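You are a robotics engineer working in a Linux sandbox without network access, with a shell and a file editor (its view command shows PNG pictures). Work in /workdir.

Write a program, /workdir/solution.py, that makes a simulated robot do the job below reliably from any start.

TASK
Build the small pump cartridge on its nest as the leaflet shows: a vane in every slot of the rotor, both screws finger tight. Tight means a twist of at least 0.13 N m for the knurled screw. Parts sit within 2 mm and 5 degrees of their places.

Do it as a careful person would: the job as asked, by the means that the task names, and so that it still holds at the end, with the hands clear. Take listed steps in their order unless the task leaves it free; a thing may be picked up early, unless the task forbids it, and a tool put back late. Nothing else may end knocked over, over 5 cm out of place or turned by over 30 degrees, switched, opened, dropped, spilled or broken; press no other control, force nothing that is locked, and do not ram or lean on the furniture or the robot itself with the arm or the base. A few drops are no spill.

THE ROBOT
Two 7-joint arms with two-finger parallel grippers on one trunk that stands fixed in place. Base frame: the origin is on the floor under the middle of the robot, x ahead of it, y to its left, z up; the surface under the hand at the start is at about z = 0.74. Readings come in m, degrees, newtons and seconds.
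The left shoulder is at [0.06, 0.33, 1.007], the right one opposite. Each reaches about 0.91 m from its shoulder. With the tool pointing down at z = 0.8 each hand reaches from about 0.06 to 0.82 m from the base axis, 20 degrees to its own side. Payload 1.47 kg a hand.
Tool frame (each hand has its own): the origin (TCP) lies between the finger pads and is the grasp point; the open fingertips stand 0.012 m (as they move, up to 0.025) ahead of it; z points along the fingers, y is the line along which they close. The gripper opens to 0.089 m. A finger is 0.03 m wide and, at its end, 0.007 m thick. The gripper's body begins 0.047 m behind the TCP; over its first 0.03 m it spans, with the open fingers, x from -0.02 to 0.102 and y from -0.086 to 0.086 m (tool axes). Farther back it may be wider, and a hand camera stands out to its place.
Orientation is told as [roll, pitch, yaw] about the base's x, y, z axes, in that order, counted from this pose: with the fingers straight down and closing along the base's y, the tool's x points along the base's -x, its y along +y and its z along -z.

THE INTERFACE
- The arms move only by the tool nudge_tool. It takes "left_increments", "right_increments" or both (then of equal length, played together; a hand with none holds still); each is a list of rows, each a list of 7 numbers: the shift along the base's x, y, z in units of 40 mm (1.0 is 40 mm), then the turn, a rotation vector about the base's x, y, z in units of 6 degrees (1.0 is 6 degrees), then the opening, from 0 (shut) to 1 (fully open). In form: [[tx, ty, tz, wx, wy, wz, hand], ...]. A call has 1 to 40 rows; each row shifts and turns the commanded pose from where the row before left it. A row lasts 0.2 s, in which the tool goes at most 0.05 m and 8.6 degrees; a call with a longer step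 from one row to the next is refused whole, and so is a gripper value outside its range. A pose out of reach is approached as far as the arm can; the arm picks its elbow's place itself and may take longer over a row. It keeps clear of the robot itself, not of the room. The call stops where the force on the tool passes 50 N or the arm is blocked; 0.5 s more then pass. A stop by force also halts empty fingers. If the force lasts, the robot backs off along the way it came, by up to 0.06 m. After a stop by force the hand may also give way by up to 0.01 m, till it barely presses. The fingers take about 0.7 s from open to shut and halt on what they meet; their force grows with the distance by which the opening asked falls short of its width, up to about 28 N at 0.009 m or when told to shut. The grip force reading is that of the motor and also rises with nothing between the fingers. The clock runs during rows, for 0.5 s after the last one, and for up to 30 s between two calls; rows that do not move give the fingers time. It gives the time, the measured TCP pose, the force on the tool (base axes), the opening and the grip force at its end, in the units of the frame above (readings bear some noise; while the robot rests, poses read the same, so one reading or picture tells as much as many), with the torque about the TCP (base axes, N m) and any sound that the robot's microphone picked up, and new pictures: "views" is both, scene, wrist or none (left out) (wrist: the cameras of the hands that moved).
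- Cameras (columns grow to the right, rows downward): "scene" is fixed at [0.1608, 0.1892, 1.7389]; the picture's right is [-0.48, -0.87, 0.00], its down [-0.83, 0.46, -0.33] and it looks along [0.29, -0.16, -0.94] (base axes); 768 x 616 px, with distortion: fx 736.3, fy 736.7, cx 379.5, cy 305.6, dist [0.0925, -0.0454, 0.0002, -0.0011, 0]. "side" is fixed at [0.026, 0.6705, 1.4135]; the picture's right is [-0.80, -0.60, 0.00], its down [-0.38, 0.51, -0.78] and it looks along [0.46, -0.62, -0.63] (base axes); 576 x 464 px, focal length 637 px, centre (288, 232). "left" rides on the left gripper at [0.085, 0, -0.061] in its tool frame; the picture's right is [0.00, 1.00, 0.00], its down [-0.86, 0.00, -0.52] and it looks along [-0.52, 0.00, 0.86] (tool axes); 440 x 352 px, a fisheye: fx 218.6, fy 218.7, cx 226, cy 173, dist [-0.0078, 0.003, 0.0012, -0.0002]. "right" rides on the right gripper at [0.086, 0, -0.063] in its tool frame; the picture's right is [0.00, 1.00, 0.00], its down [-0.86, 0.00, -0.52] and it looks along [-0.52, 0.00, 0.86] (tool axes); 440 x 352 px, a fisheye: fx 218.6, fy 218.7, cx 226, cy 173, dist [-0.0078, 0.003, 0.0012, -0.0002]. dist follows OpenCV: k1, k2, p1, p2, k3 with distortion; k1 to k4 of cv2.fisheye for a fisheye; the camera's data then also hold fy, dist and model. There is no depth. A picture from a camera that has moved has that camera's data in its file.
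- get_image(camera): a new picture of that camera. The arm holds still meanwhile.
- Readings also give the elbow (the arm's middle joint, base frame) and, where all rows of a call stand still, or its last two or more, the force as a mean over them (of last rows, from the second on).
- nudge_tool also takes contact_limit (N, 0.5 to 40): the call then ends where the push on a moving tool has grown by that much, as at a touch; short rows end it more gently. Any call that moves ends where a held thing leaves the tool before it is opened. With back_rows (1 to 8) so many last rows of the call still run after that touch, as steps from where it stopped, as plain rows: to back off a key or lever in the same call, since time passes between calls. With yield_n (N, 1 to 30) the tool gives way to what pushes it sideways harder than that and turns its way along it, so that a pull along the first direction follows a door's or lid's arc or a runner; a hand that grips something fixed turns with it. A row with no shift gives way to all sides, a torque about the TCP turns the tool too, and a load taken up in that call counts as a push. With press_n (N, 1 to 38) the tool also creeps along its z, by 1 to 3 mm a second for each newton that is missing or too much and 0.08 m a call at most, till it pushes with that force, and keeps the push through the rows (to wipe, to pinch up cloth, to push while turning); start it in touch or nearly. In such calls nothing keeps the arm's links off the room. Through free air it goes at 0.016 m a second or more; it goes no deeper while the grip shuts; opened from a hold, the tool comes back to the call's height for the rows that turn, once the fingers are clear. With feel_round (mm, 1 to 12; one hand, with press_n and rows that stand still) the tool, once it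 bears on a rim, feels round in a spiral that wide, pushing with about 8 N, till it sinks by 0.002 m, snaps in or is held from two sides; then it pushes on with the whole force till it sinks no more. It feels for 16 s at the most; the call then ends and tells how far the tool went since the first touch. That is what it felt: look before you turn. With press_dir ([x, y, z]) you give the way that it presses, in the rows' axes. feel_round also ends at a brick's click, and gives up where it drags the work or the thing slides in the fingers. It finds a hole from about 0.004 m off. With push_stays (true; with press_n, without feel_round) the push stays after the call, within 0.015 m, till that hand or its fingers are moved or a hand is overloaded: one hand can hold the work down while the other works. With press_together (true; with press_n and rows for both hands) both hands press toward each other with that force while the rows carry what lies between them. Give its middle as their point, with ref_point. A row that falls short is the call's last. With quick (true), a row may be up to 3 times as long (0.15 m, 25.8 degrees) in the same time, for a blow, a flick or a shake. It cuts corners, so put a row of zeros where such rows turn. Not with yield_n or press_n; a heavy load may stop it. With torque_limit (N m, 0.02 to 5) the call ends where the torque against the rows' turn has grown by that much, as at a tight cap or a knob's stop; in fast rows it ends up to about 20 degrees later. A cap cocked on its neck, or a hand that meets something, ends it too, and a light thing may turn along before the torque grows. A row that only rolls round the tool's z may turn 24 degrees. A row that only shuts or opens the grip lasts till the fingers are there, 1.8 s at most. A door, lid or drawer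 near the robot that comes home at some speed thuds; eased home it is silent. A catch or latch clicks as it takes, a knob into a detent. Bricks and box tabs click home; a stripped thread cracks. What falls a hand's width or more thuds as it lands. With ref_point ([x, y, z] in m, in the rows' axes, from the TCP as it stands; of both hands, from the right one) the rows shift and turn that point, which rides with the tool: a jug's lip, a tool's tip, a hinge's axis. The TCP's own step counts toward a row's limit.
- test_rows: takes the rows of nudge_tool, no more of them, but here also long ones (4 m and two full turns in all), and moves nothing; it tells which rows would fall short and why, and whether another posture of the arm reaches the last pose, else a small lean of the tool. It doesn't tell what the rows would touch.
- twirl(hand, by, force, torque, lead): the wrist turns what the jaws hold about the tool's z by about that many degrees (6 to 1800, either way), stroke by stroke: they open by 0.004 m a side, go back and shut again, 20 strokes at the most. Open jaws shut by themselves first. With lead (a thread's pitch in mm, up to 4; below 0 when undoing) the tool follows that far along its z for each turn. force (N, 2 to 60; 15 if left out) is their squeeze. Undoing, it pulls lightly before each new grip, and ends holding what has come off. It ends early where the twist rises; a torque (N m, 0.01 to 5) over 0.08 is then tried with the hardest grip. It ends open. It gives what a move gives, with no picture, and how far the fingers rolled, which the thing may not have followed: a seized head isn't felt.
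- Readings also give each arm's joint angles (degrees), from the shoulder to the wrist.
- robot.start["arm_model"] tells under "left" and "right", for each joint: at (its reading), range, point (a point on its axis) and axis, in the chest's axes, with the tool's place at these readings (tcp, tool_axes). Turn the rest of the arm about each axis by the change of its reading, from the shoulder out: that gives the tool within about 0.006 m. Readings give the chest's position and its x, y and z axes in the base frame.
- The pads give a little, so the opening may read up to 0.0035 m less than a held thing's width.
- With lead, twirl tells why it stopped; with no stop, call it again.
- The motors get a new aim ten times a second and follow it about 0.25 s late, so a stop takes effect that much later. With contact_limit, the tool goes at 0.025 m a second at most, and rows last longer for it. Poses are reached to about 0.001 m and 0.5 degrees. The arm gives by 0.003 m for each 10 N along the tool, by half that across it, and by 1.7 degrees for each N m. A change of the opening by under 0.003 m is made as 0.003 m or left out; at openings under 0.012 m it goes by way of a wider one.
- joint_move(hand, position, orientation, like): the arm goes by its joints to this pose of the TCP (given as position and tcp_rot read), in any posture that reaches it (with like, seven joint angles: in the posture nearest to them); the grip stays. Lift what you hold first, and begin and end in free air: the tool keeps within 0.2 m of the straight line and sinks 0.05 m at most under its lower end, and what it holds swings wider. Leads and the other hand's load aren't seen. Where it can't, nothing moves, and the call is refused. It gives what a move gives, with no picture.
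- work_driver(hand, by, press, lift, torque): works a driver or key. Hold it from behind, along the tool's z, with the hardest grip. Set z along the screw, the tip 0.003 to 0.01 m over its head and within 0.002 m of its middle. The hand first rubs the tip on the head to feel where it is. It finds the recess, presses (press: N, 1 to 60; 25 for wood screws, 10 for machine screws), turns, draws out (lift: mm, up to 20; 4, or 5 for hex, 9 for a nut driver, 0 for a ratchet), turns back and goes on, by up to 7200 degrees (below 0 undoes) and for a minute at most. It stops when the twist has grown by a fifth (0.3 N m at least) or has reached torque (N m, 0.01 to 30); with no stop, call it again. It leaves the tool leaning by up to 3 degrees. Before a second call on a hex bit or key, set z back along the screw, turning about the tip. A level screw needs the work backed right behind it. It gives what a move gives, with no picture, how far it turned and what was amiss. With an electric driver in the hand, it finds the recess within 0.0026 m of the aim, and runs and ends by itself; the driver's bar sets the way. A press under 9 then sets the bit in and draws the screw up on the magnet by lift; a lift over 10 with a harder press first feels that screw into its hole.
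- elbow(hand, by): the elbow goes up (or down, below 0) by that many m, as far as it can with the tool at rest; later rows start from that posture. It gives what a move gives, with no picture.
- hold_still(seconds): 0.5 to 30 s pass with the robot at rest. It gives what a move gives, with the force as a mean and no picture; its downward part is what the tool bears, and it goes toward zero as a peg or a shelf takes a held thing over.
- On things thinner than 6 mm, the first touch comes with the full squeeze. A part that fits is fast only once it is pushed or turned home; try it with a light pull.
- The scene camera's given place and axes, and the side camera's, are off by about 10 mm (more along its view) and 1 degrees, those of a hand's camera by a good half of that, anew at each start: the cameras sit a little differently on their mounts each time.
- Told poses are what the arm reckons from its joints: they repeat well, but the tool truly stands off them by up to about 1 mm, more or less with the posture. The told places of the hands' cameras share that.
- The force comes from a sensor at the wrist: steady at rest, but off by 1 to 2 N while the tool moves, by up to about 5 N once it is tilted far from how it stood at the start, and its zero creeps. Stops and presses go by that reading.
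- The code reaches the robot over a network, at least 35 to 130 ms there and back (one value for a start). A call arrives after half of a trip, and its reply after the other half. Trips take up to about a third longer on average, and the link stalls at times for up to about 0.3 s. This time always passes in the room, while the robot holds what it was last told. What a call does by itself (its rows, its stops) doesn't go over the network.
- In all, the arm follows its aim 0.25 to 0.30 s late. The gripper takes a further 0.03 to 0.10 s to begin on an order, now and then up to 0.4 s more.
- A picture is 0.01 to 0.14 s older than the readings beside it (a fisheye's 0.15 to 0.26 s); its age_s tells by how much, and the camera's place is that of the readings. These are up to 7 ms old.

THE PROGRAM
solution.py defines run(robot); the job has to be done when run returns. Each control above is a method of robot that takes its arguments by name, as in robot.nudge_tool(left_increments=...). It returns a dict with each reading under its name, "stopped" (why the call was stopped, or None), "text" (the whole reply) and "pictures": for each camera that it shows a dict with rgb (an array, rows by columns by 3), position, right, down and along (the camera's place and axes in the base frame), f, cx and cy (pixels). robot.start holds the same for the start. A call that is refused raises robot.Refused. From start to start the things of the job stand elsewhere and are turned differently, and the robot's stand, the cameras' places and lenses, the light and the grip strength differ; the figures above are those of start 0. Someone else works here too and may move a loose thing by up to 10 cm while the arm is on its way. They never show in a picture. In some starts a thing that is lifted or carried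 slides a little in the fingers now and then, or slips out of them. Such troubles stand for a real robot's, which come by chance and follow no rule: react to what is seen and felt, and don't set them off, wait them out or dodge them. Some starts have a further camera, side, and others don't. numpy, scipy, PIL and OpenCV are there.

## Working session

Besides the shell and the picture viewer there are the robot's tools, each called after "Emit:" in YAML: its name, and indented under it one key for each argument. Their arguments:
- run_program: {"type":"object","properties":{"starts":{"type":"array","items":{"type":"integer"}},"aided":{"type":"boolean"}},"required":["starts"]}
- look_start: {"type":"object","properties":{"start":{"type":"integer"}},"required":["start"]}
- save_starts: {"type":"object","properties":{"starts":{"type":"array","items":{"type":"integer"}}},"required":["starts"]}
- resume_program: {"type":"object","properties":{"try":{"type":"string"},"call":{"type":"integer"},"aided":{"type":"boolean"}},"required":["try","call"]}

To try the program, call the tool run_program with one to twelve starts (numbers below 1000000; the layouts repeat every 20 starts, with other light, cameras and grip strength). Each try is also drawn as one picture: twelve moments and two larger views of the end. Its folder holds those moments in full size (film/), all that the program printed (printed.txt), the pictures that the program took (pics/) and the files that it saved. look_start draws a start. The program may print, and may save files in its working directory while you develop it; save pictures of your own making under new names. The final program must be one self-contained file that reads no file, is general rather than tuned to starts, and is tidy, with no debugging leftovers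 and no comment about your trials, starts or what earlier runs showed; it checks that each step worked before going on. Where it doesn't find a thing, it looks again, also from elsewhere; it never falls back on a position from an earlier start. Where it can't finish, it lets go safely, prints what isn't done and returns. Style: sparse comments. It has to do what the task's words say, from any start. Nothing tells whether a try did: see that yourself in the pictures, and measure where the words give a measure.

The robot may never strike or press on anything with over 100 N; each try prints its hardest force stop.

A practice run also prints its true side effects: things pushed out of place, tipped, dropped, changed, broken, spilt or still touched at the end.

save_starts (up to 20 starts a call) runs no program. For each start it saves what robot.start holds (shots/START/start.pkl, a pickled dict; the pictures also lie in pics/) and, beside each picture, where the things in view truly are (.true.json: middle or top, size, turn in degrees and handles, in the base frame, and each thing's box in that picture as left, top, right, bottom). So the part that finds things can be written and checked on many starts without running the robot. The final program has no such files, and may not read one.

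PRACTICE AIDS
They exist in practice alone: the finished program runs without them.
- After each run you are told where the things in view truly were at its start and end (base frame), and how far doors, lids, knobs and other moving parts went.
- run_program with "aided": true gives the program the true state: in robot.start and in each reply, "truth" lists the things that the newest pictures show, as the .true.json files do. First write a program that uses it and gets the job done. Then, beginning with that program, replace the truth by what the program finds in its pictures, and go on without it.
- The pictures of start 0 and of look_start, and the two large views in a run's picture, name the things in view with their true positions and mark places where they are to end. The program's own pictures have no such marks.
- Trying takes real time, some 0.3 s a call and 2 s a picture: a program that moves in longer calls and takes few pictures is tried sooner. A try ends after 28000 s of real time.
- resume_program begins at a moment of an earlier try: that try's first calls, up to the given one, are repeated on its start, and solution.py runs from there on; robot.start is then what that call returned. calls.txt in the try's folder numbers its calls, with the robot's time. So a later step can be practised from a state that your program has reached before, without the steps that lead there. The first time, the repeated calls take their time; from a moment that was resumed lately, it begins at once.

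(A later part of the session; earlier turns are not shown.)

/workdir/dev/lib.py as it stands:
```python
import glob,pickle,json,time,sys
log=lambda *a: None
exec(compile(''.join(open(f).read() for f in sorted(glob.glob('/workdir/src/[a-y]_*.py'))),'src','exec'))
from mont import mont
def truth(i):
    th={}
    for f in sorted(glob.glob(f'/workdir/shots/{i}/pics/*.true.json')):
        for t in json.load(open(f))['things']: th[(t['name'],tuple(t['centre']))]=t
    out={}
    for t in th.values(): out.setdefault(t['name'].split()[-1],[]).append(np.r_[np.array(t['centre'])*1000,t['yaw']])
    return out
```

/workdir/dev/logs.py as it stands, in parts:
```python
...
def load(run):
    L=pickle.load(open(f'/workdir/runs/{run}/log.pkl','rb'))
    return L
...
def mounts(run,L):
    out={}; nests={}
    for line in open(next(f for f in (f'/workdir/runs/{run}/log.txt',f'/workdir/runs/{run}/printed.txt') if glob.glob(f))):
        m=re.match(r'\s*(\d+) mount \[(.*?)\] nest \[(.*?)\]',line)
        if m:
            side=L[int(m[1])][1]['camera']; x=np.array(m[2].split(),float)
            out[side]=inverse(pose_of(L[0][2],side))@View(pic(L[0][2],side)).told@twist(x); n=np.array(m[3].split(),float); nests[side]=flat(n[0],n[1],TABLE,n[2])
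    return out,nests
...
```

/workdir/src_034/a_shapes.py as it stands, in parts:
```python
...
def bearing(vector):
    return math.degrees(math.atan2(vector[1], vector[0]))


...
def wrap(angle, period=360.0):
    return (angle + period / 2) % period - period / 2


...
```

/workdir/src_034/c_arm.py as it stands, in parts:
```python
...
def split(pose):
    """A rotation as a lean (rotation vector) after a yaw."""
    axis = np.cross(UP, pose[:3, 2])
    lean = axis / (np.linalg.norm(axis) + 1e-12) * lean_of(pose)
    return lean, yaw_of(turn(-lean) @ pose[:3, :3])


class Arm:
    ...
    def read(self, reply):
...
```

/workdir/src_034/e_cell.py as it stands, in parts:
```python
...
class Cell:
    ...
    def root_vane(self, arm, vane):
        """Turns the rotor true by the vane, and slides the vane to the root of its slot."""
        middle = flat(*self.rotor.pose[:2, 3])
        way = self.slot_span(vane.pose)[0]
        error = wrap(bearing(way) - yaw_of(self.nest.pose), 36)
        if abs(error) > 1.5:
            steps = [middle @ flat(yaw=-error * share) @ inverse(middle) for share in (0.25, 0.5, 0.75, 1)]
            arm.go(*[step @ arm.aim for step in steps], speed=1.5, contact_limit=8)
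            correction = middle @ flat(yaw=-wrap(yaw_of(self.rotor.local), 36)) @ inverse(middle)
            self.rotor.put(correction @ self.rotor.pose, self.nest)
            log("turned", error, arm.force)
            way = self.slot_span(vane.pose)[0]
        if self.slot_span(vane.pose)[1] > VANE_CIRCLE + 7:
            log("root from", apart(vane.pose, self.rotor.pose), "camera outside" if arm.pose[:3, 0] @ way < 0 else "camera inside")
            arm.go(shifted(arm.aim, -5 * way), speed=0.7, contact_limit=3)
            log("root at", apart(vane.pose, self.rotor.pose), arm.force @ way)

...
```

Emit:
run_program:
  starts: [62,63,64,65,66,67,68,69,70,71,72,73]

```text
start 62: the program ran to its end; ended at 1220 s after 495 calls; force stops 0; side effects: none; picture: runs/034_start62/film.png
truly, at the start (base frame, m): outlet plate middle [0.694, 0.096, 0.75], turned -153.0 degrees; small cam ring middle [0.484, 0.252, 0.752], turned 72.0 degrees; slotted rotor middle [0.508, 0.069, 0.752], turned 98.0 degrees; small vane middle [0.487, -0.042, 0.757], turned -15.0 degrees; small vane middle [0.478, -0.075, 0.757], turned -15.0 degrees; small vane middle [0.469, -0.108, 0.757], turned -15.0 degrees; small vane middle [0.46, -0.14, 0.757], turned -15.0 degrees; small vane middle [0.451, -0.173, 0.757], turned -15.0 degrees; small vane middle [0.525, -0.052, 0.757], turned -15.0 degrees; small vane middle [0.516, -0.085, 0.757], turned -15.0 degrees; small vane middle [0.508, -0.118, 0.757], turned -15.0 degrees; small vane middle [0.499, -0.151, 0.757], turned -15.0 degrees; small vane middle [0.49, -0.184, 0.757], turned -15.0 degrees; inlet cover middle [0.625, 0.36, 0.753], turned 166.0 degrees; short dowel middle [0.612, -0.065, 0.771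], turned -88.0 degrees; short dowel middle [0.613, -0.105, 0.771], turned -88.0 degrees
truly, at the end (base frame, m): outlet plate middle [0.6, 0.099, 0.77], turned -91.0 degrees; small cam ring middle [0.6, 0.1, 0.792], turned 88.0 degrees; slotted rotor middle [0.6, 0.1, 0.792], turned 88.0 degrees; small vane middle [0.587, 0.083, 0.792], turned 52.0 degrees; small vane middle [0.621, 0.092, 0.792], turned -21.0 degrees; small vane middle [0.58, 0.107, 0.792], turned -20.0 degrees; small vane middle [0.58, 0.094, 0.792], turned 15.0 degrees; small vane middle [0.62, 0.106, 0.792], turned 16.0 degrees; small vane middle [0.612, 0.082, 0.792], turned -56.0 degrees; small vane middle [0.588, 0.118, 0.792], turned -56.0 degrees; small vane middle [0.601, 0.121, 0.792], turned 88.0 degrees; small vane middle [0.599, 0.079, 0.792], turned 88.0 degrees; small vane middle [0.615, 0.119, 0.792], turned 51.0 degrees; inlet cover middle [0.6, 0.1, 0.817], turned 88.0 degrees; short dowel middle [0.565, 0.101, 0.797], turned -30.0 degrees; short dowel middle [0.636, 0.099, 0.797], turned -1.0 degrees
The cartridge is built and both screws are tight.

start 63: the program ran to its end; ended at 1098 s after 438 calls; force stops 0; side effects: none; picture: runs/034_start63/film.png
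truly, at the start (base frame, m): outlet plate middle [0.453, 0.114, 0.75], turned -148.0 degrees; small cam ring middle [0.672, 0.435, 0.752], turned -93.0 degrees; slotted rotor middle [0.67, -0.104, 0.752], turned 150.0 degrees; small vane middle [0.39, -0.036, 0.757], turned 11.0 degrees; small vane middle [0.397, -0.069, 0.757], turned 11.0 degrees; small vane middle [0.403, -0.103, 0.757], turned 11.0 degrees; small vane middle [0.409, -0.136, 0.757], turned 11.0 degrees; small vane middle [0.416, -0.169, 0.757], turned 11.0 degrees; small vane middle [0.429, -0.028, 0.757], turned 11.0 degrees; small vane middle [0.436, -0.062, 0.757], turned 11.0 degrees; small vane middle [0.442, -0.095, 0.757], turned 11.0 degrees; small vane middle [0.449, -0.129, 0.757], turned 11.0 degrees; small vane middle [0.455, -0.162, 0.757], turned 11.0 degrees; inlet cover middle [0.645, 0.153, 0.753], turned 31.0 degrees; short dowel middle [0.544, -0.096, 0.771], turned -79.0 degrees; short dowel middle [0.551, -0.136, 0.771], turned -79.0 degrees
truly, at the end (base frame, m): outlet plate middle [0.55, 0.1, 0.77], turned -91.0 degrees; small cam ring middle [0.55, 0.1, 0.792], turned -90.0 degrees; slotted rotor middle [0.55, 0.1, 0.792], turned 162.0 degrees; small vane middle [0.55, 0.121, 0.792], turned 90.0 degrees; small vane middle [0.537, 0.082, 0.792], turned 54.0 degrees; small vane middle [0.55, 0.078, 0.792], turned 90.0 degrees; small vane middle [0.563, 0.082, 0.792], turned -54.0 degrees; small vane middle [0.538, 0.117, 0.792], turned -54.0 degrees; small vane middle [0.528, 0.093, 0.792], turned 18.0 degrees; small vane middle [0.572, 0.107, 0.792], turned 18.0 degrees; small vane middle [0.529, 0.107, 0.792], turned -18.0 degrees; small vane middle [0.571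, 0.093, 0.792], turned -18.0 degrees; small vane middle [0.562, 0.117, 0.792], turned 54.0 degrees; inlet cover middle [0.55, 0.099, 0.817], turned 89.0 degrees; short dowel middle [0.514, 0.1, 0.797], turned -30.0 degrees; short dowel middle [0.585, 0.099, 0.797], turned 0.0 degrees
The cartridge is built and both screws are tight.

start 64: the program ran to its end; ended at 1330 s after 538 calls; force stops 0; side effects: none; picture: runs/034_start64/film.png
truly, at the start (base frame, m): outlet plate middle [0.676, 0.41, 0.75], turned -60.0 degrees; small cam ring middle [0.535, 0.366, 0.752], turned 56.0 degrees; slotted rotor middle [0.501, 0.093, 0.752], turned 118.0 degrees; small vane middle [0.576, -0.108, 0.757], turned -27.0 degrees; small vane middle [0.561, -0.138, 0.757], turned -27.0 degrees; small vane middle [0.545, -0.169, 0.757], turned -27.0 degrees; small vane middle [0.53, -0.199, 0.757], turned -27.0 degrees; small vane middle [0.514, -0.229, 0.757], turned -27.0 degrees; small vane middle [0.612, -0.126, 0.757], turned -27.0 degrees; small vane middle [0.596, -0.157, 0.757], turned -27.0 degrees; small vane middle [0.581, -0.187, 0.757], turned -27.0 degrees; small vane middle [0.565, -0.217, 0.757], turned -27.0 degrees; small vane middle [0.55, -0.247, 0.757], turned -27.0 degrees; inlet cover middle [0.523, 0.2, 0.753], turned -85.0 degrees; short dowel middle [0.711, 0.001, 0.771], turned -103.0 degrees; short dowel middle [0.702, -0.038, 0.771], turned -103.0 degrees
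truly, at the end (base frame, m): outlet plate middle [0.6, 0.049, 0.77], turned -91.0 degrees; small cam ring middle [0.6, 0.05, 0.792], turned 89.0 degrees; slotted rotor middle [0.6, 0.05, 0.792], turned 126.0 degrees; small vane middle [0.58, 0.056, 0.792], turned -19.0 degrees; small vane middle [0.62, 0.056, 0.792], turned 19.0 degrees; small vane middle [0.58, 0.044, 0.792], turned 16.0 degrees; small vane middle [0.6, 0.027, 0.792], turned -90.0 degrees; small vane middle [0.587, 0.067, 0.792], turned -54.0 degrees; small vane middle [0.6, 0.072, 0.792], turned 90.0 degrees; small vane middle [0.587, 0.032, 0.792], turned 53.0 degrees; inlet cover middle [0.601, 0.049, 0.817], turned -91.0 degrees; short dowel middle [0.565, 0.05, 0.797], turned -94.0 degrees; short dowel middle [0.636, 0.049, 0.797], turned -3.0 degrees; knurled screw middle [0.624, 0.024, 0.81], turned -155.0 degrees; knurled screw middle [0.576, 0.074, 0.81], turned -150.0 degrees
The cartridge is built and both screws are tight.

start 65: the program ran to its end; ended at 1074 s after 444 calls; force stops 0; side effects: none; picture: runs/034_start65/film.png
truly, at the start (base frame, m): outlet plate middle [0.587, 0.167, 0.75], turned -97.0 degrees; small cam ring middle [0.516, 0.385, 0.752], turned -107.0 degrees; slotted rotor middle [0.759, 0.097, 0.752], turned 96.0 degrees; small vane middle [0.561, -0.038, 0.757], turned -18.0 degrees; small vane middle [0.55, -0.07, 0.757], turned -18.0 degrees; small vane middle [0.54, -0.103, 0.757], turned -18.0 degrees; small vane middle [0.53, -0.135, 0.757], turned -18.0 degrees; small vane middle [0.52, -0.168, 0.757], turned -18.0 degrees; small vane middle [0.599, -0.05, 0.757], turned -18.0 degrees; small vane middle [0.589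, -0.082, 0.757], turned -18.0 degrees; small vane middle [0.578, -0.115, 0.757], turned -18.0 degrees; small vane middle [0.568, -0.147, 0.757], turned -18.0 degrees; small vane middle [0.558, -0.18, 0.757], turned -18.0 degrees; inlet cover middle [0.688, 0.323, 0.753], turned -50.0 degrees; short dowel middle [0.683, -0.057, 0.771], turned -62.0 degrees; short dowel middle [0.702, -0.093, 0.771], turned -62.0 degrees
truly, at the end (base frame, m): outlet plate middle [0.65, 0.049, 0.77], turned -90.0 degrees; small cam ring middle [0.65, 0.049, 0.792], turned -89.0 degrees; slotted rotor middle [0.65, 0.05, 0.792], turned 89.0 degrees; small vane middle [0.663, 0.067, 0.792], turned 54.0 degrees; small vane middle [0.67, 0.043, 0.792], turned -19.0 degrees; small vane middle [0.63, 0.056, 0.792], turned -19.0 degrees; small vane middle [0.671, 0.056, 0.792], turned 17.0 degrees; small vane middle [0.629, 0.043, 0.792], turned 17.0 degrees; small vane middle [0.638, 0.067, 0.792], turned -55.0 degrees; small vane middle [0.663, 0.032, 0.792], turned -55.0 degrees; small vane middle [0.65, 0.026, 0.792], turned -91.0 degrees; small vane middle [0.637, 0.032, 0.792], turned 53.0 degrees; small vane middle [0.65, 0.072, 0.792], turned 89.0 degrees; inlet cover middle [0.65, 0.049, 0.817], turned -90.0 degrees; short dowel middle [0.615, 0.049, 0.797], turned -24.0 degrees; short dowel middle [0.686, 0.049, 0.798], turned 0.0 degrees
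The cartridge is built and both screws are tight.

start 66: the program ran to its end; ended at 1136 s after 453 calls; force stops 0; side effects: none; picture: runs/034_start66/film.png
truly, at the start (base frame, m): outlet plate middle [0.632, 0.242, 0.75], turned -45.0 degrees; small cam ring middle [0.596, 0.382, 0.752], turned 95.0 degrees; slotted rotor middle [0.486, 0.162, 0.752], turned -64.0 degrees; small vane middle [0.434, -0.075, 0.757], turned 1.0 degrees; small vane middle [0.435, -0.109, 0.757], turned 1.0 degrees; small vane middle [0.435, -0.143, 0.757], turned 1.0 degrees; small vane middle [0.436, -0.177, 0.757], turned 1.0 degrees; small vane middle [0.437, -0.211, 0.757], turned 1.0 degrees; small vane middle [0.474, -0.074, 0.757], turned 1.0 degrees; small vane middle [0.475, -0.108, 0.757], turned 1.0 degrees; small vane middle [0.475, -0.142, 0.757], turned 1.0 degrees; small vane middle [0.476, -0.176, 0.757], turned 1.0 degrees; small vane middle [0.477, -0.21, 0.757], turned 1.0 degrees; inlet cover middle [0.643, 0.043, 0.753], turned -135.0 degrees; short dowel middle [0.65, -0.129, 0.771], turned -75.0 degrees; short dowel middle [0.661, -0.168, 0.771], turned -75.0 degrees
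truly, at the end (base frame, m): outlet plate middle [0.55, 0.049, 0.77], turned -91.0 degrees; small cam ring middle [0.55, 0.049, 0.792], turned 89.0 degrees; slotted rotor middle [0.55, 0.05, 0.792], turned -55.0 degrees; small vane middle [0.564, 0.068, 0.792], turned 53.0 degrees; small vane middle [0.551, 0.071, 0.792], turned 89.0 degrees; small vane middle [0.538, 0.067, 0.792], turned -55.0 degrees; small vane middle [0.55, 0.028, 0.792], turned 89.0 degrees; small vane middle [0.563, 0.033, 0.792], turned -54.0 degrees; small vane middle [0.53, 0.044, 0.792], turned 17.0 degrees; small vane middle [0.536, 0.031, 0.792], turned 53.0 degrees; small vane middle [0.571, 0.056, 0.792], turned 18.0 degrees; small vane middle [0.57, 0.043, 0.792], turned -18.0 degrees; inlet cover middle [0.55, 0.049, 0.817], turned -91.0 degrees; short dowel middle [0.514, 0.05, 0.797], turned -2.0 degrees; short dowel middle [0.585, 0.049, 0.797], turned -6.0 degrees; knurled screw middle [0.574, 0.024, 0.81], turned -127.0 degrees
The cartridge is built and both screws are tight.

start 67: the program ran to its end; ended at 1416 s after 557 calls; force stops 0; side effects: none; picture: runs/034_start67/film.png
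truly, at the start (base frame, m): outlet plate middle [0.604, 0.1, 0.75], turned -120.0 degrees; small cam ring middle [0.445, 0.275, 0.752], turned -139.0 degrees; slotted rotor middle [0.407, -0.061, 0.752], turned 58.0 degrees; small vane middle [0.447, -0.151, 0.757], turned -15.0 degrees; small vane middle [0.438, -0.184, 0.757], turned -15.0 degrees; small vane middle [0.429, -0.217, 0.757], turned -15.0 degrees; small vane middle [0.42, -0.25, 0.757], turned -15.0 degrees; small vane middle [0.412, -0.283, 0.757], turned -15.0 degrees; small vane middle [0.485, -0.162, 0.757], turned -15.0 degrees; small vane middle [0.477, -0.195, 0.757], turned -15.0 degrees; small vane middle [0.468, -0.227, 0.757], turned -15.0 degrees; small vane middle [0.459, -0.26, 0.757], turned -15.0 degrees; small vane middle [0.45, -0.293, 0.757], turned -15.0 degrees; inlet cover middle [0.602, 0.35, 0.753], turned -61.0 degrees; short dowel middle [0.573, -0.206, 0.771], turned -100.0 degrees; short dowel middle [0.566, -0.245, 0.771], turned -100.0 degrees
truly, at the end (base frame, m): outlet plate middle [0.55, -0.001, 0.77], turned -90.0 degrees; small cam ring middle [0.55, -0.001, 0.792], turned -90.0 degrees; slotted rotor middle [0.55, 0.0, 0.792], turned 89.0 degrees; small vane middle [0.563, 0.017, 0.792], turned 53.0 degrees; small vane middle [0.537, -0.017, 0.792], turned 53.0 degrees; small vane middle [0.53, -0.006, 0.792], turned 17.0 degrees; small vane middle [0.571, 0.006, 0.792], turned 16.0 degrees; small vane middle [0.571, -0.007, 0.792], turned -19.0 degrees; small vane middle [0.562, -0.018, 0.792], turned -55.0 degrees; small vane middle [0.538, 0.017, 0.792], turned -55.0 degrees; small vane middle [0.55, 0.021, 0.792], turned 89.0 degrees; small vane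 middle [0.53, 0.007, 0.792], turned -19.0 degrees; small vane middle [0.55, -0.021, 0.792], turned 89.0 degrees; inlet cover middle [0.55, -0.001, 0.817], turned -91.0 degrees; short dowel middle [0.586, -0.001, 0.798], turned 78.0 degrees; short dowel middle [0.515, -0.001, 0.797], turned 2.0 degrees
The cartridge is built and both screws are tight.

start 68: the program ran to its end; ended at 1106 s after 448 calls; force stops 0; side effects: none; picture: runs/034_start68/film.png
truly, at the start (base frame, m): outlet plate middle [0.552, 0.072, 0.75], turned -97.0 degrees; small cam ring middle [0.518, 0.368, 0.752], turned 151.0 degrees; slotted rotor middle [0.586, 0.178, 0.752], turned -12.0 degrees; small vane middle [0.506, -0.062, 0.757], turned -3.0 degrees; small vane middle [0.504, -0.096, 0.757], turned -3.0 degrees; small vane middle [0.502, -0.13, 0.757], turned -3.0 degrees; small vane middle [0.5, -0.164, 0.757], turned -3.0 degrees; small vane middle [0.498, -0.198, 0.757], turned -3.0 degrees; small vane middle [0.546, -0.065, 0.757], turned -3.0 degrees; small vane middle [0.544, -0.099, 0.757], turned -3.0 degrees; small vane middle [0.542, -0.133, 0.757], turned -3.0 degrees; small vane middle [0.54, -0.167, 0.757], turned -3.0 degrees; small vane middle [0.538, -0.2, 0.757], turned -3.0 degrees; inlet cover middle [0.681, 0.404, 0.753], turned 132.0 degrees; short dowel middle [0.661, -0.143, 0.771], turned -61.0 degrees; short dowel middle [0.68, -0.178, 0.771], turned -61.0 degrees
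truly, at the end (base frame, m): outlet plate middle [0.65, 0.049, 0.77], turned -92.0 degrees; small cam ring middle [0.65, 0.05, 0.792], turned 88.0 degrees; slotted rotor middle [0.65, 0.05, 0.792], turned -18.0 degrees; small vane middle [0.664, 0.07, 0.792], turned 54.0 degrees; small vane middle [0.629, 0.057, 0.792], turned -18.0 degrees; small vane middle [0.671, 0.043, 0.792], turned -18.0 degrees; small vane middle [0.629, 0.043, 0.792], turned 17.0 degrees; small vane middle [0.671, 0.057, 0.792], turned 20.0 degrees; small vane middle [0.637, 0.067, 0.792], turned -54.0 degrees; small vane middle [0.663, 0.032, 0.792], turned -54.0 degrees; small vane middle [0.65, 0.028, 0.792], turned 90.0 degrees; small vane middle [0.65, 0.071, 0.792], turned 90.0 degrees; small vane middle [0.637, 0.032, 0.792], turned 54.0 degrees; inlet cover middle [0.65, 0.05, 0.817], turned 88.0 degrees; short dowel middle [0.615, 0.051, 0.797], turned -31.0 degrees; short dowel middle [0.686, 0.048, 0.797], turned -1.0 degrees
The cartridge is built and both screws are tight.

start 69: the program ran to its end; ended at 1312 s after 559 calls; force stops 0; side effects: none; picture: runs/034_start69/film.png
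truly, at the start (base frame, m): outlet plate middle [0.395, 0.063, 0.75], turned 179.0 degrees; small cam ring middle [0.487, 0.429, 0.752], turned -41.0 degrees; slotted rotor middle [0.477, 0.161, 0.752], turned -159.0 degrees; small vane middle [0.366, -0.127, 0.757], turned 9.0 degrees; small vane middle [0.372, -0.161, 0.757], turned 9.0 degrees; small vane middle [0.377, -0.195, 0.757], turned 9.0 degrees; small vane middle [0.383, -0.228, 0.757], turned 9.0 degrees; small vane middle [0.388, -0.262, 0.757], turned 9.0 degrees; small vane middle [0.406, -0.121, 0.757], turned 9.0 degrees; small vane middle [0.411, -0.154, 0.757], turned 9.0 degrees; small vane middle [0.417, -0.188, 0.757], turned 9.0 degrees; small vane middle [0.422, -0.222, 0.757], turned 9.0 degrees; small vane middle [0.428, -0.255, 0.757], turned 9.0 degrees; inlet cover middle [0.562, 0.274, 0.753], turned -105.0 degrees; short dowel middle [0.509, -0.068, 0.771], turned -71.0 degrees; short dowel middle [0.521, -0.106, 0.771], turned -71.0 degrees
truly, at the end (base frame, m): outlet plate middle [0.5, 0.049, 0.77], turned -91.0 degrees; small cam ring middle [0.5, 0.05, 0.792], turned -92.0 degrees; slotted rotor middle [0.5, 0.05, 0.792], turned 161.0 degrees; small vane middle [0.5, 0.071, 0.792], turned 89.0 degrees; small vane middle [0.488, 0.067, 0.792], turned 125.0 degrees; small vane middle [0.487, 0.032, 0.792], turned 53.0 degrees; small vane middle [0.5, 0.028, 0.792], turned 89.0 degrees; small vane middle [0.512, 0.032, 0.792], turned 125.0 degrees; small vane middle [0.48, 0.043, 0.792], turned 17.0 degrees; small vane middle [0.479, 0.057, 0.792], turned -20.0 degrees; small vane middle [0.52, 0.056, 0.792], turned 17.0 degrees; small vane middle [0.513, 0.067, 0.792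], turned 52.0 degrees; small vane middle [0.521, 0.043, 0.792], turned -19.0 degrees; inlet cover middle [0.5, 0.05, 0.817], turned -92.0 degrees; short dowel middle [0.464, 0.05, 0.798], turned -33.0 degrees; short dowel middle [0.535, 0.049, 0.797], turned -3.0 degrees
The cartridge is built and both screws are tight.

start 70: the program ran to its end; ended at 1113 s after 463 calls; force stops 0; side effects: none; picture: runs/034_start70/film.png
truly, at the start (base frame, m): outlet plate middle [0.484, 0.199, 0.75], turned -40.0 degrees; small cam ring middle [0.618, 0.227, 0.752], turned 158.0 degrees; slotted rotor middle [0.52, 0.029, 0.752], turned 64.0 degrees; small vane middle [0.525, -0.098, 0.757], turned 8.0 degrees; small vane middle [0.53, -0.132, 0.757], turned 8.0 degrees; small vane middle [0.534, -0.166, 0.757], turned 8.0 degrees; small vane middle [0.539, -0.199, 0.757], turned 8.0 degrees; small vane middle [0.543, -0.233, 0.757], turned 8.0 degrees; small vane middle [0.565, -0.093, 0.757], turned 8.0 degrees; small vane middle [0.569, -0.127, 0.757], turned 8.0 degrees; small vane middle [0.574, -0.16, 0.757], turned 8.0 degrees; small vane middle [0.578, -0.194, 0.757], turned 8.0 degrees; small vane middle [0.583, -0.228, 0.757], turned 8.0 degrees; inlet cover middle [0.667, 0.398, 0.753], turned 82.0 degrees; short dowel middle [0.649, -0.032, 0.771], turned -61.0 degrees; short dowel middle [0.668, -0.067, 0.771], turned -61.0 degrees
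truly, at the end (base frame, m): outlet plate middle [0.6, 0.1, 0.77], turned -92.0 degrees; small cam ring middle [0.6, 0.1, 0.792], turned 88.0 degrees; slotted rotor middle [0.6, 0.1, 0.792], turned 88.0 degrees; small vane middle [0.601, 0.122, 0.792], turned 88.0 degrees; small vane middle [0.587, 0.083, 0.792], turned 52.0 degrees; small vane middle [0.599, 0.078, 0.792], turned 88.0 degrees; small vane middle [0.612, 0.081, 0.792], turned -56.0 degrees; small vane middle [0.588, 0.117, 0.792], turned 124.0 degrees; small vane middle [0.621, 0.106, 0.792], turned 17.0 degrees; small vane middle [0.613, 0.116, 0.792], turned 52.0 degrees; small vane middle [0.621, 0.092, 0.792], turned -20.0 degrees; small vane middle [0.579, 0.094, 0.792], turned 16.0 degrees; small vane middle [0.58, 0.107, 0.792], turned -20.0 degrees; inlet cover middle [0.6, 0.1, 0.817], turned 88.0 degrees; short dowel middle [0.565, 0.101, 0.797], turned -32.0 degrees; short dowel middle [0.636, 0.099, 0.797], turned -2.0 degrees
The cartridge is built and both screws are tight.

start 71: the program ran to its end; ended at 1092 s after 449 calls; force stops 0; side effects: none; picture: runs/034_start71/film.png
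truly, at the start (base frame, m): outlet plate middle [0.434, -0.022, 0.75], turned -144.0 degrees; small cam ring middle [0.511, 0.348, 0.752], turned -6.0 degrees; slotted rotor middle [0.679, 0.255, 0.752], turned 133.0 degrees; small vane middle [0.481, -0.162, 0.757], turned 5.0 degrees; small vane middle [0.485, -0.196, 0.757], turned 5.0 degrees; small vane middle [0.488, -0.23, 0.757], turned 5.0 degrees; small vane middle [0.491, -0.264, 0.757], turned 5.0 degrees; small vane middle [0.494, -0.297, 0.757], turned 5.0 degrees; small vane middle [0.521, -0.158, 0.757], turned 5.0 degrees; small vane middle [0.524, -0.192, 0.757], turned 5.0 degrees; small vane middle [0.528, -0.226, 0.757], turned 5.0 degrees; small vane middle [0.531, -0.26, 0.757], turned 5.0 degrees; small vane middle [0.534, -0.294, 0.757], turned 5.0 degrees; inlet cover middle [0.432, 0.18, 0.753], turned 173.0 degrees; short dowel middle [0.607, -0.109, 0.771], turned -87.0 degrees; short dowel middle [0.608, -0.149, 0.771], turned -87.0 degrees
truly, at the end (base frame, m): outlet plate middle [0.55, -0.001, 0.77], turned -91.0 degrees; small cam ring middle [0.55, -0.001, 0.792], turned -91.0 degrees; slotted rotor middle [0.55, 0.0, 0.792], turned 87.0 degrees; small vane middle [0.564, 0.018, 0.792], turned 52.0 degrees; small vane middle [0.551, 0.022, 0.792], turned 88.0 degrees; small vane middle [0.538, 0.017, 0.792], turned -56.0 degrees; small vane middle [0.549, -0.022, 0.792], turned 87.0 degrees; small vane middle [0.562, -0.018, 0.792], turned -56.0 degrees; small vane middle [0.571, 0.006, 0.792], turned 15.0 degrees; small vane middle [0.529, -0.006, 0.792], turned 15.0 degrees; small vane middle [0.529, 0.007, 0.792], turned -20.0 degrees; small vane middle [0.571,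 -0.008, 0.792], turned -20.0 degrees; small vane middle [0.537, -0.017, 0.792], turned 52.0 degrees; inlet cover middle [0.55, -0.001, 0.817], turned 89.0 degrees; short dowel middle [0.514, 0.0, 0.797], turned -30.0 degrees; short dowel middle [0.585, -0.001, 0.798], turned -3.0 degrees
The cartridge is built and both screws are tight.

start 72: the program ran to its end; ended at 1167 s after 484 calls; force stops 0; side effects: none; picture: runs/034_start72/film.png
truly, at the start (base frame, m): outlet plate middle [0.39, 0.141, 0.75], turned -109.0 degrees; small cam ring middle [0.421, 0.378, 0.752], turned -28.0 degrees; slotted rotor middle [0.546, 0.039, 0.752], turned 130.0 degrees; small vane middle [0.324, -0.172, 0.757], turned 26.0 degrees; small vane middle [0.339, -0.202, 0.757], turned 26.0 degrees; small vane middle [0.354, -0.233, 0.757], turned 26.0 degrees; small vane middle [0.369, -0.263, 0.757], turned 26.0 degrees; small vane middle [0.383, -0.294, 0.757], turned 26.0 degrees; small vane middle [0.36, -0.154, 0.757], turned 26.0 degrees; small vane middle [0.375, -0.185, 0.757], turned 26.0 degrees; small vane middle [0.39, -0.215, 0.757], turned 26.0 degrees; small vane middle [0.405, -0.246, 0.757], turned 26.0 degrees; small vane middle [0.419, -0.276, 0.757], turned 26.0 degrees; inlet cover middle [0.555, 0.302, 0.753], turned -52.0 degrees; short dowel middle [0.515, -0.148, 0.771], turned -87.0 degrees; short dowel middle [0.516, -0.188, 0.771], turned -87.0 degrees
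truly, at the end (base frame, m): outlet plate middle [0.45, 0.0, 0.77], turned -90.0 degrees; small cam ring middle [0.45, 0.0, 0.792], turned -90.0 degrees; slotted rotor middle [0.45, 0.0, 0.792], turned 125.0 degrees; small vane middle [0.437, -0.018, 0.792], turned 55.0 degrees; small vane middle [0.45, -0.021, 0.792], turned 89.0 degrees; small vane middle [0.462, -0.018, 0.792], turned 125.0 degrees; small vane middle [0.437, 0.017, 0.792], turned 125.0 degrees; small vane middle [0.45, 0.023, 0.792], turned 89.0 degrees; small vane middle [0.43, -0.006, 0.792], turned -162.0 degrees; small vane middle [0.429, 0.007, 0.792], turned -19.0 degrees; small vane middle [0.471, 0.007, 0.792], turned 18.0 degrees; small vane middle [0.47, -0.007, 0.792], turned -18.0 degrees; small vane middle [0.463, 0.018, 0.792], turned 54.0 degrees; inlet cover middle [0.45, 0.0, 0.817], turned -91.0 degrees; short dowel middle [0.414, 0.0, 0.798], turned -34.0 degrees; short dowel middle [0.485, -0.001, 0.797], turned -1.0 degrees
The cartridge is built and both screws are tight.

start 73: the program ran to its end; ended at 1080 s after 446 calls; force stops 0; side effects: none; picture: runs/034_start73/film.png
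truly, at the start (base frame, m): outlet plate middle [0.445, 0.118, 0.75], turned 126.0 degrees; small cam ring middle [0.416, 0.269, 0.752], turned -20.0 degrees; slotted rotor middle [0.584, 0.05, 0.752], turned -26.0 degrees; small vane middle [0.39, -0.092, 0.757], turned 17.0 degrees; small vane middle [0.4, -0.124, 0.757], turned 17.0 degrees; small vane middle [0.41, -0.157, 0.757], turned 17.0 degrees; small vane middle [0.421, -0.189, 0.757], turned 17.0 degrees; small vane middle [0.431, -0.222, 0.757], turned 17.0 degrees; small vane middle [0.428, -0.08, 0.757], turned 17.0 degrees; small vane middle [0.439, -0.112, 0.757], turned 17.0 degrees; small vane middle [0.449, -0.145, 0.757], turned 17.0 degrees; small vane middle [0.459, -0.177, 0.757], turned 17.0 degrees; small vane middle [0.469, -0.21, 0.757], turned 17.0 degrees; inlet cover middle [0.566, 0.313, 0.753], turned 79.0 degrees; short dowel middle [0.547, -0.155, 0.771], turned -68.0 degrees; short dowel middle [0.562, -0.192, 0.771], turned -68.0 degrees
truly, at the end (base frame, m): outlet plate middle [0.5, 0.0, 0.77], turned 90.0 degrees; small cam ring middle [0.5, 0.0, 0.792], turned -90.0 degrees; slotted rotor middle [0.5, 0.0, 0.792], turned -17.0 degrees; small vane middle [0.513, 0.018, 0.792], turned 55.0 degrees; small vane middle [0.5, 0.021, 0.792], turned 90.0 degrees; small vane middle [0.487, 0.017, 0.792], turned -54.0 degrees; small vane middle [0.5, -0.022, 0.792], turned 91.0 degrees; small vane middle [0.513, -0.018, 0.792], turned -53.0 degrees; small vane middle [0.479, -0.007, 0.792], turned 18.0 degrees; small vane middle [0.479, 0.006, 0.792], turned -18.0 degrees; small vane middle [0.522, 0.007, 0.792], turned 20.0 degrees; small vane middle [0.521, -0.007, 0.792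], turned -17.0 degrees; small vane middle [0.487, -0.018, 0.792], turned 55.0 degrees; inlet cover middle [0.499, 0.0, 0.817], turned 90.0 degrees; short dowel middle [0.464, 0.0, 0.798], turned -30.0 degrees; short dowel middle [0.535, 0.0, 0.798], turned 0.0 degrees
The cartridge is built and both screws are tight.
```

```bash
cd /workdir; ls start0 start0/pics; python3 - <<'P'
import json,glob
f=sorted(glob.glob('/workdir/shots/*/pics/*scene*.true.json'))[0]; d=json.load(open(f)); print(f,d.keys())
for k,v in d.items():
    if k!='things': print(k,str(v)[:1500])
print([t for t in d['things'] if 'vane' in t['name']][:1]); print({t['name'] for t in d['things']})
P
python3 - <<'P'
import cv2
im=cv2.imread('/workdir/start0/pics/000_scene.png'); print(im.shape)
cv2.imwrite('/workdir/v/a.png',cv2.resize(im[100:500,150:650],None,fx=3,fy=3,interpolation=cv2.INTER_CUBIC))
P
```

```text
start0:
pics

start0/pics:
000_left.json
000_left.png
000_right.json
000_right.png
000_scene.json
000_scene.png
000_side.json
000_side.png
/workdir/shots/0/pics/000_scene.true.json dict_keys(['time_s', 'things'])
time_s 0.0
[{'name': 'small vane', 'centre': [0.412, -0.025, 0.757], 'size': [0.011, 0.004, 0.024], 'yaw': -28.0, 'tilt': 0, 'foot_top_z': [0.745, 0.769], 'box': [430, 313, 434, 324]}]
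{'short dowel', 'small cam ring', 'slotted rotor', 'small vane', 'outlet plate', 'inlet cover'}
(616, 768, 3)
```

View /workdir/v/a.png

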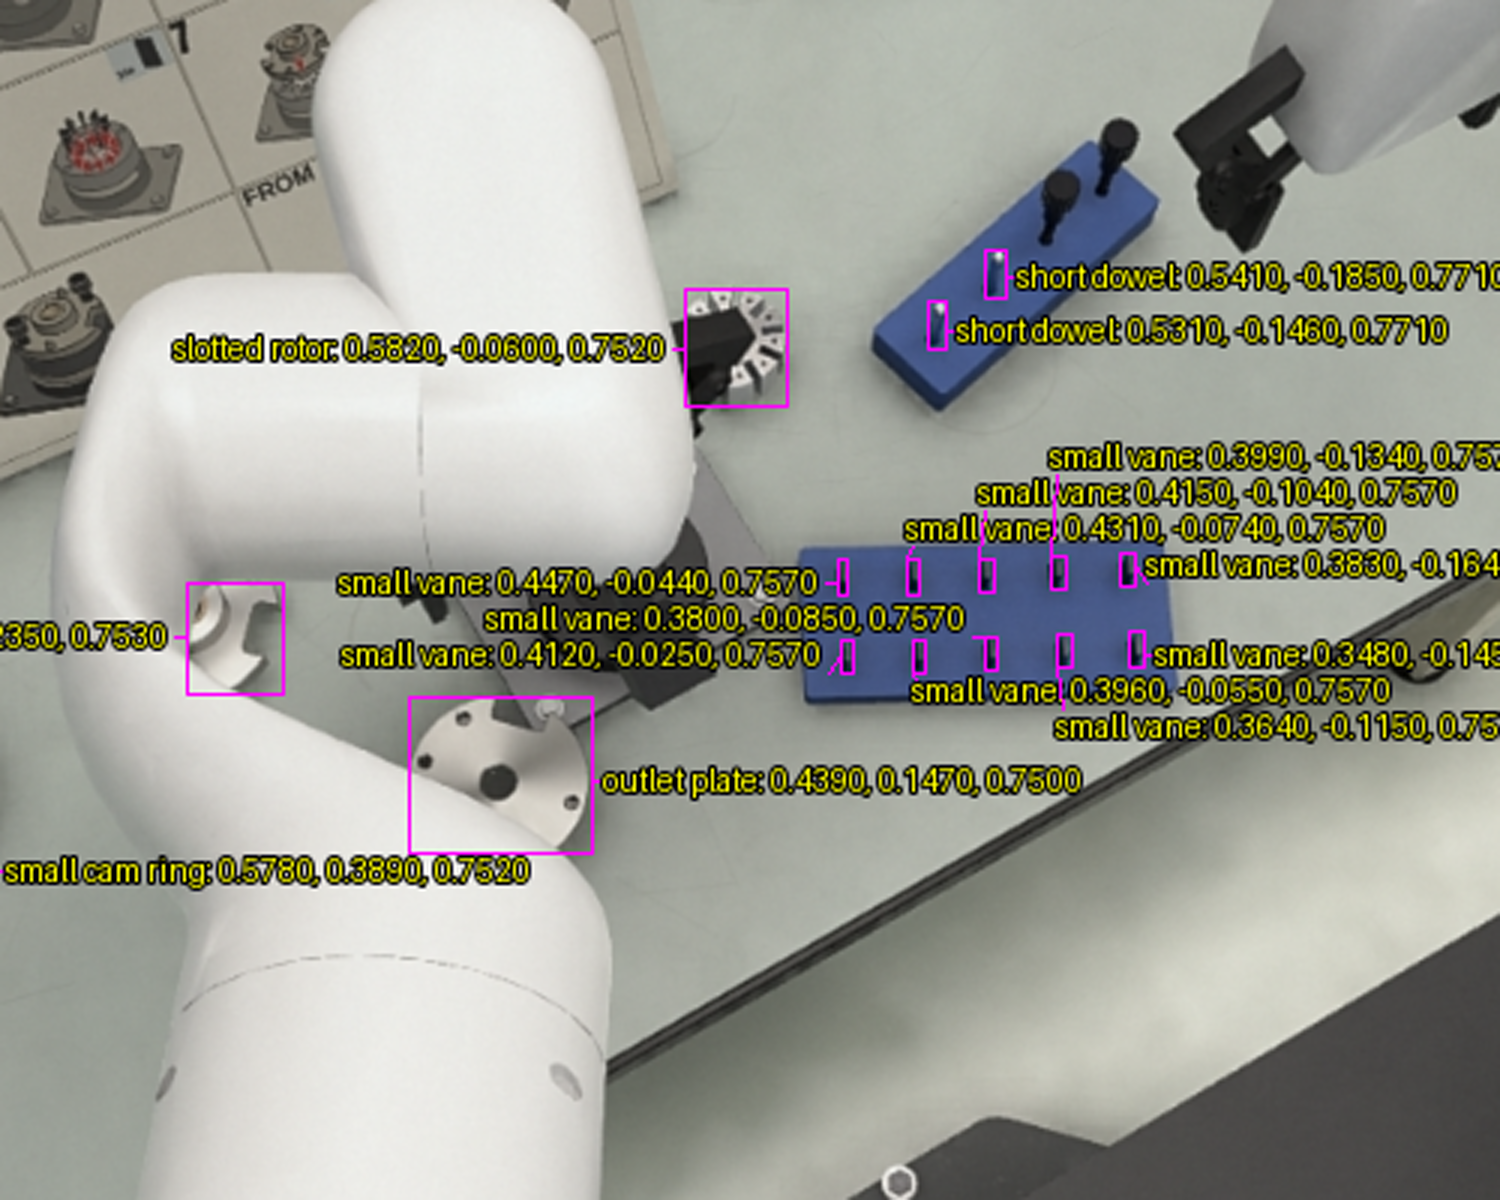

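```bash
cd /workdir/dev; cat > vr.py <<'P'
from logs import *
import collections
out=[]
for run in sorted(glob.glob('/workdir/runs/02[78]_start*'))+['/workdir/runs/032_start61']+sys.argv[1:]:
    name=run.split('/')[-1]
    L=load(name); lines=open(run+'/log.txt').read().split('\n')
    def vanes(i):
        t=L[i][2].get('truth') or []
        rot=[x for x in t if 'rotor' in x['name'] and abs(x['centre'][2]-0.792)<0.001]
        if not rot: return None,[]
        c=np.array(rot[0]['centre'][:2])*1000
        return c,[np.array(x['centre'][:2])*1000-c for x in t if 'vane' in x['name'] and abs(x['centre'][2]-0.792)<0.0011]
    cur=None
    for l in lines:
        if not l.strip() or not l[:4].strip().isdigit(): continue
        i=int(l[:4]); s=l[5:]
        if s.startswith('plan vane') and "'rotor'" in s: cur=dict(run=name,plan=s,root=None,at=None,turned=None)
        elif s.startswith('plan'): cur=None
        elif cur is not None:
            if s.startswith('root from'): cur['root']=s.split()[2:]
            if s.startswith('root at'): cur['at']=[float(x) for x in s.split()[2:]]
            if s.startswith('turned'): cur['turned']=float(s.split()[1])
            if s.startswith('seated'): cur['seated']=np.array(s.split('[')[1].split(']')[0].split(),float); cur['i']=i
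            if s.startswith('stuck'): cur['stuck']=1
            if s.startswith('truth') and 'i' in cur:
                seat=np.array(eval(cur['plan'][cur['plan'].rindex('['):cur['plan'].rindex(']')+1]))
                hist=[]
                for k in range(i,len(L)):
                    c,vs=vanes(k)
                    for v in vs:
                        if abs(wrap(bearing(v)-bearing(seat-c)))<15: hist.append((k,round(float(np.hypot(*v)),1)))
                if hist: cur['hist']=hist; cur['dir']=round(bearing(seat-c)) if c is not None else None; out.append(cur)
                cur=None
pickle.dump(out,open('vr.pkl','wb'))
r0=np.array([o['hist'][0][1] for o in out]); r1=np.array([o['hist'][-1][1] for o in out])
print(len(out),'first',np.histogram(r0,np.arange(19.5,26.6,0.5))[0],'last',np.histogram(r1,np.arange(19.5,26.6,0.5))[0])
for o in out:
    if max(h[1] for h in o['hist'])>23.2:
        ch=[o['hist'][0]]+[b for a,b in zip(o['hist'],o['hist'][1:]) if a[1]!=b[1]]
        print(o['run'],o['i'],o['root'] and (round(float(o['root'][0]),1),o['root'][-1]),o['at'] and np.round(o['at'],1),o['turned'] and round(o['turned'],1),o['seated'],o['plan'][10:60],ch)
P
python3 vr.py
```

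```text
120 first [ 0  0 34 33 10 32  1  5  1  4  0  0  0  0] last [ 0  1 21 40 15 36  0  4  2  1  0  0  0  0]
028_start11 598 (22.1, 'outside') [19.2  1.8] None [-2.09  0.1  13.9   0.1 ] ('right', 12.4, 'w', 4, 'lean', 0, 0, 'room', 7.3, [(601, 24.4), (619, 23.6), (905, 24.4), (916, 25.0), (924, 23.6)]
028_start11 634 (22.0, 'inside') [21.1 -0.6] None [ 0.16 -0.08 14.12 -0.03] ('right', 15.6, 'w', 4, 'lean', 0, 0, 'room', 7.3, [(637, 24.4), (916, 24.0), (924, 24.4)]
028_start14 493 (21.8, 'outside') [21.3  0.4] None [-0.02 -0.19 14.68 -0.12] ('right', 16.6, 'w', 4, 'lean', 0, 0, 'room', 7.3, [(496, 23.8), (508, 22.8), (581, 23.8)]
028_start3 432 (21.5, 'outside') [20.7  0.5] 1.9 [ 0.56 -0.37 13.8  -2.21] ('right', 16.3, 'w', 4, 'lean', 0, 0, 'room', 7.3, [(435, 24.0), (447, 23.1), (550, 21.8), (626, 23.4), (633, 23.1), (646, 23.4), (651, 23.1)]
028_start4 379 None None 3.2 [-0.11 -0.05 15.1  -1.73] ('right', 12.7, 'w', 4, 'lean', 0, 0, 'room', 7.3, [(382, 23.0), (399, 24.0), (400, 23.0), (420, 22.0), (441, 23.0)]
028_start49 359 (21.5, 'outside') [18.9  1.6] None [ 2.4  -0.28 14.9  -0.27] ('left', 11.2, 'w', 4, 'lean', 0, 0, 'room', 7.3,  [(362, 24.0), (395, 23.0), (431, 22.0), (461, 23.0), (494, 22.0), (582, 23.0), (646, 22.0), (651, 23.0), (682, 22.0)]
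028_start49 445 (22.2, 'inside') [21.  -0.3] None [ 0.28 -0.83 13.44  0.1 ] ('left', 15.4, 'w', 4, 'lean', 0, 0, 'room', 7.3,  [(448, 23.1), (461, 23.8), (463, 22.8), (491, 21.8), (494, 22.1), (582, 21.8), (646, 22.1), (651, 21.8), (661, 22.1)]
```

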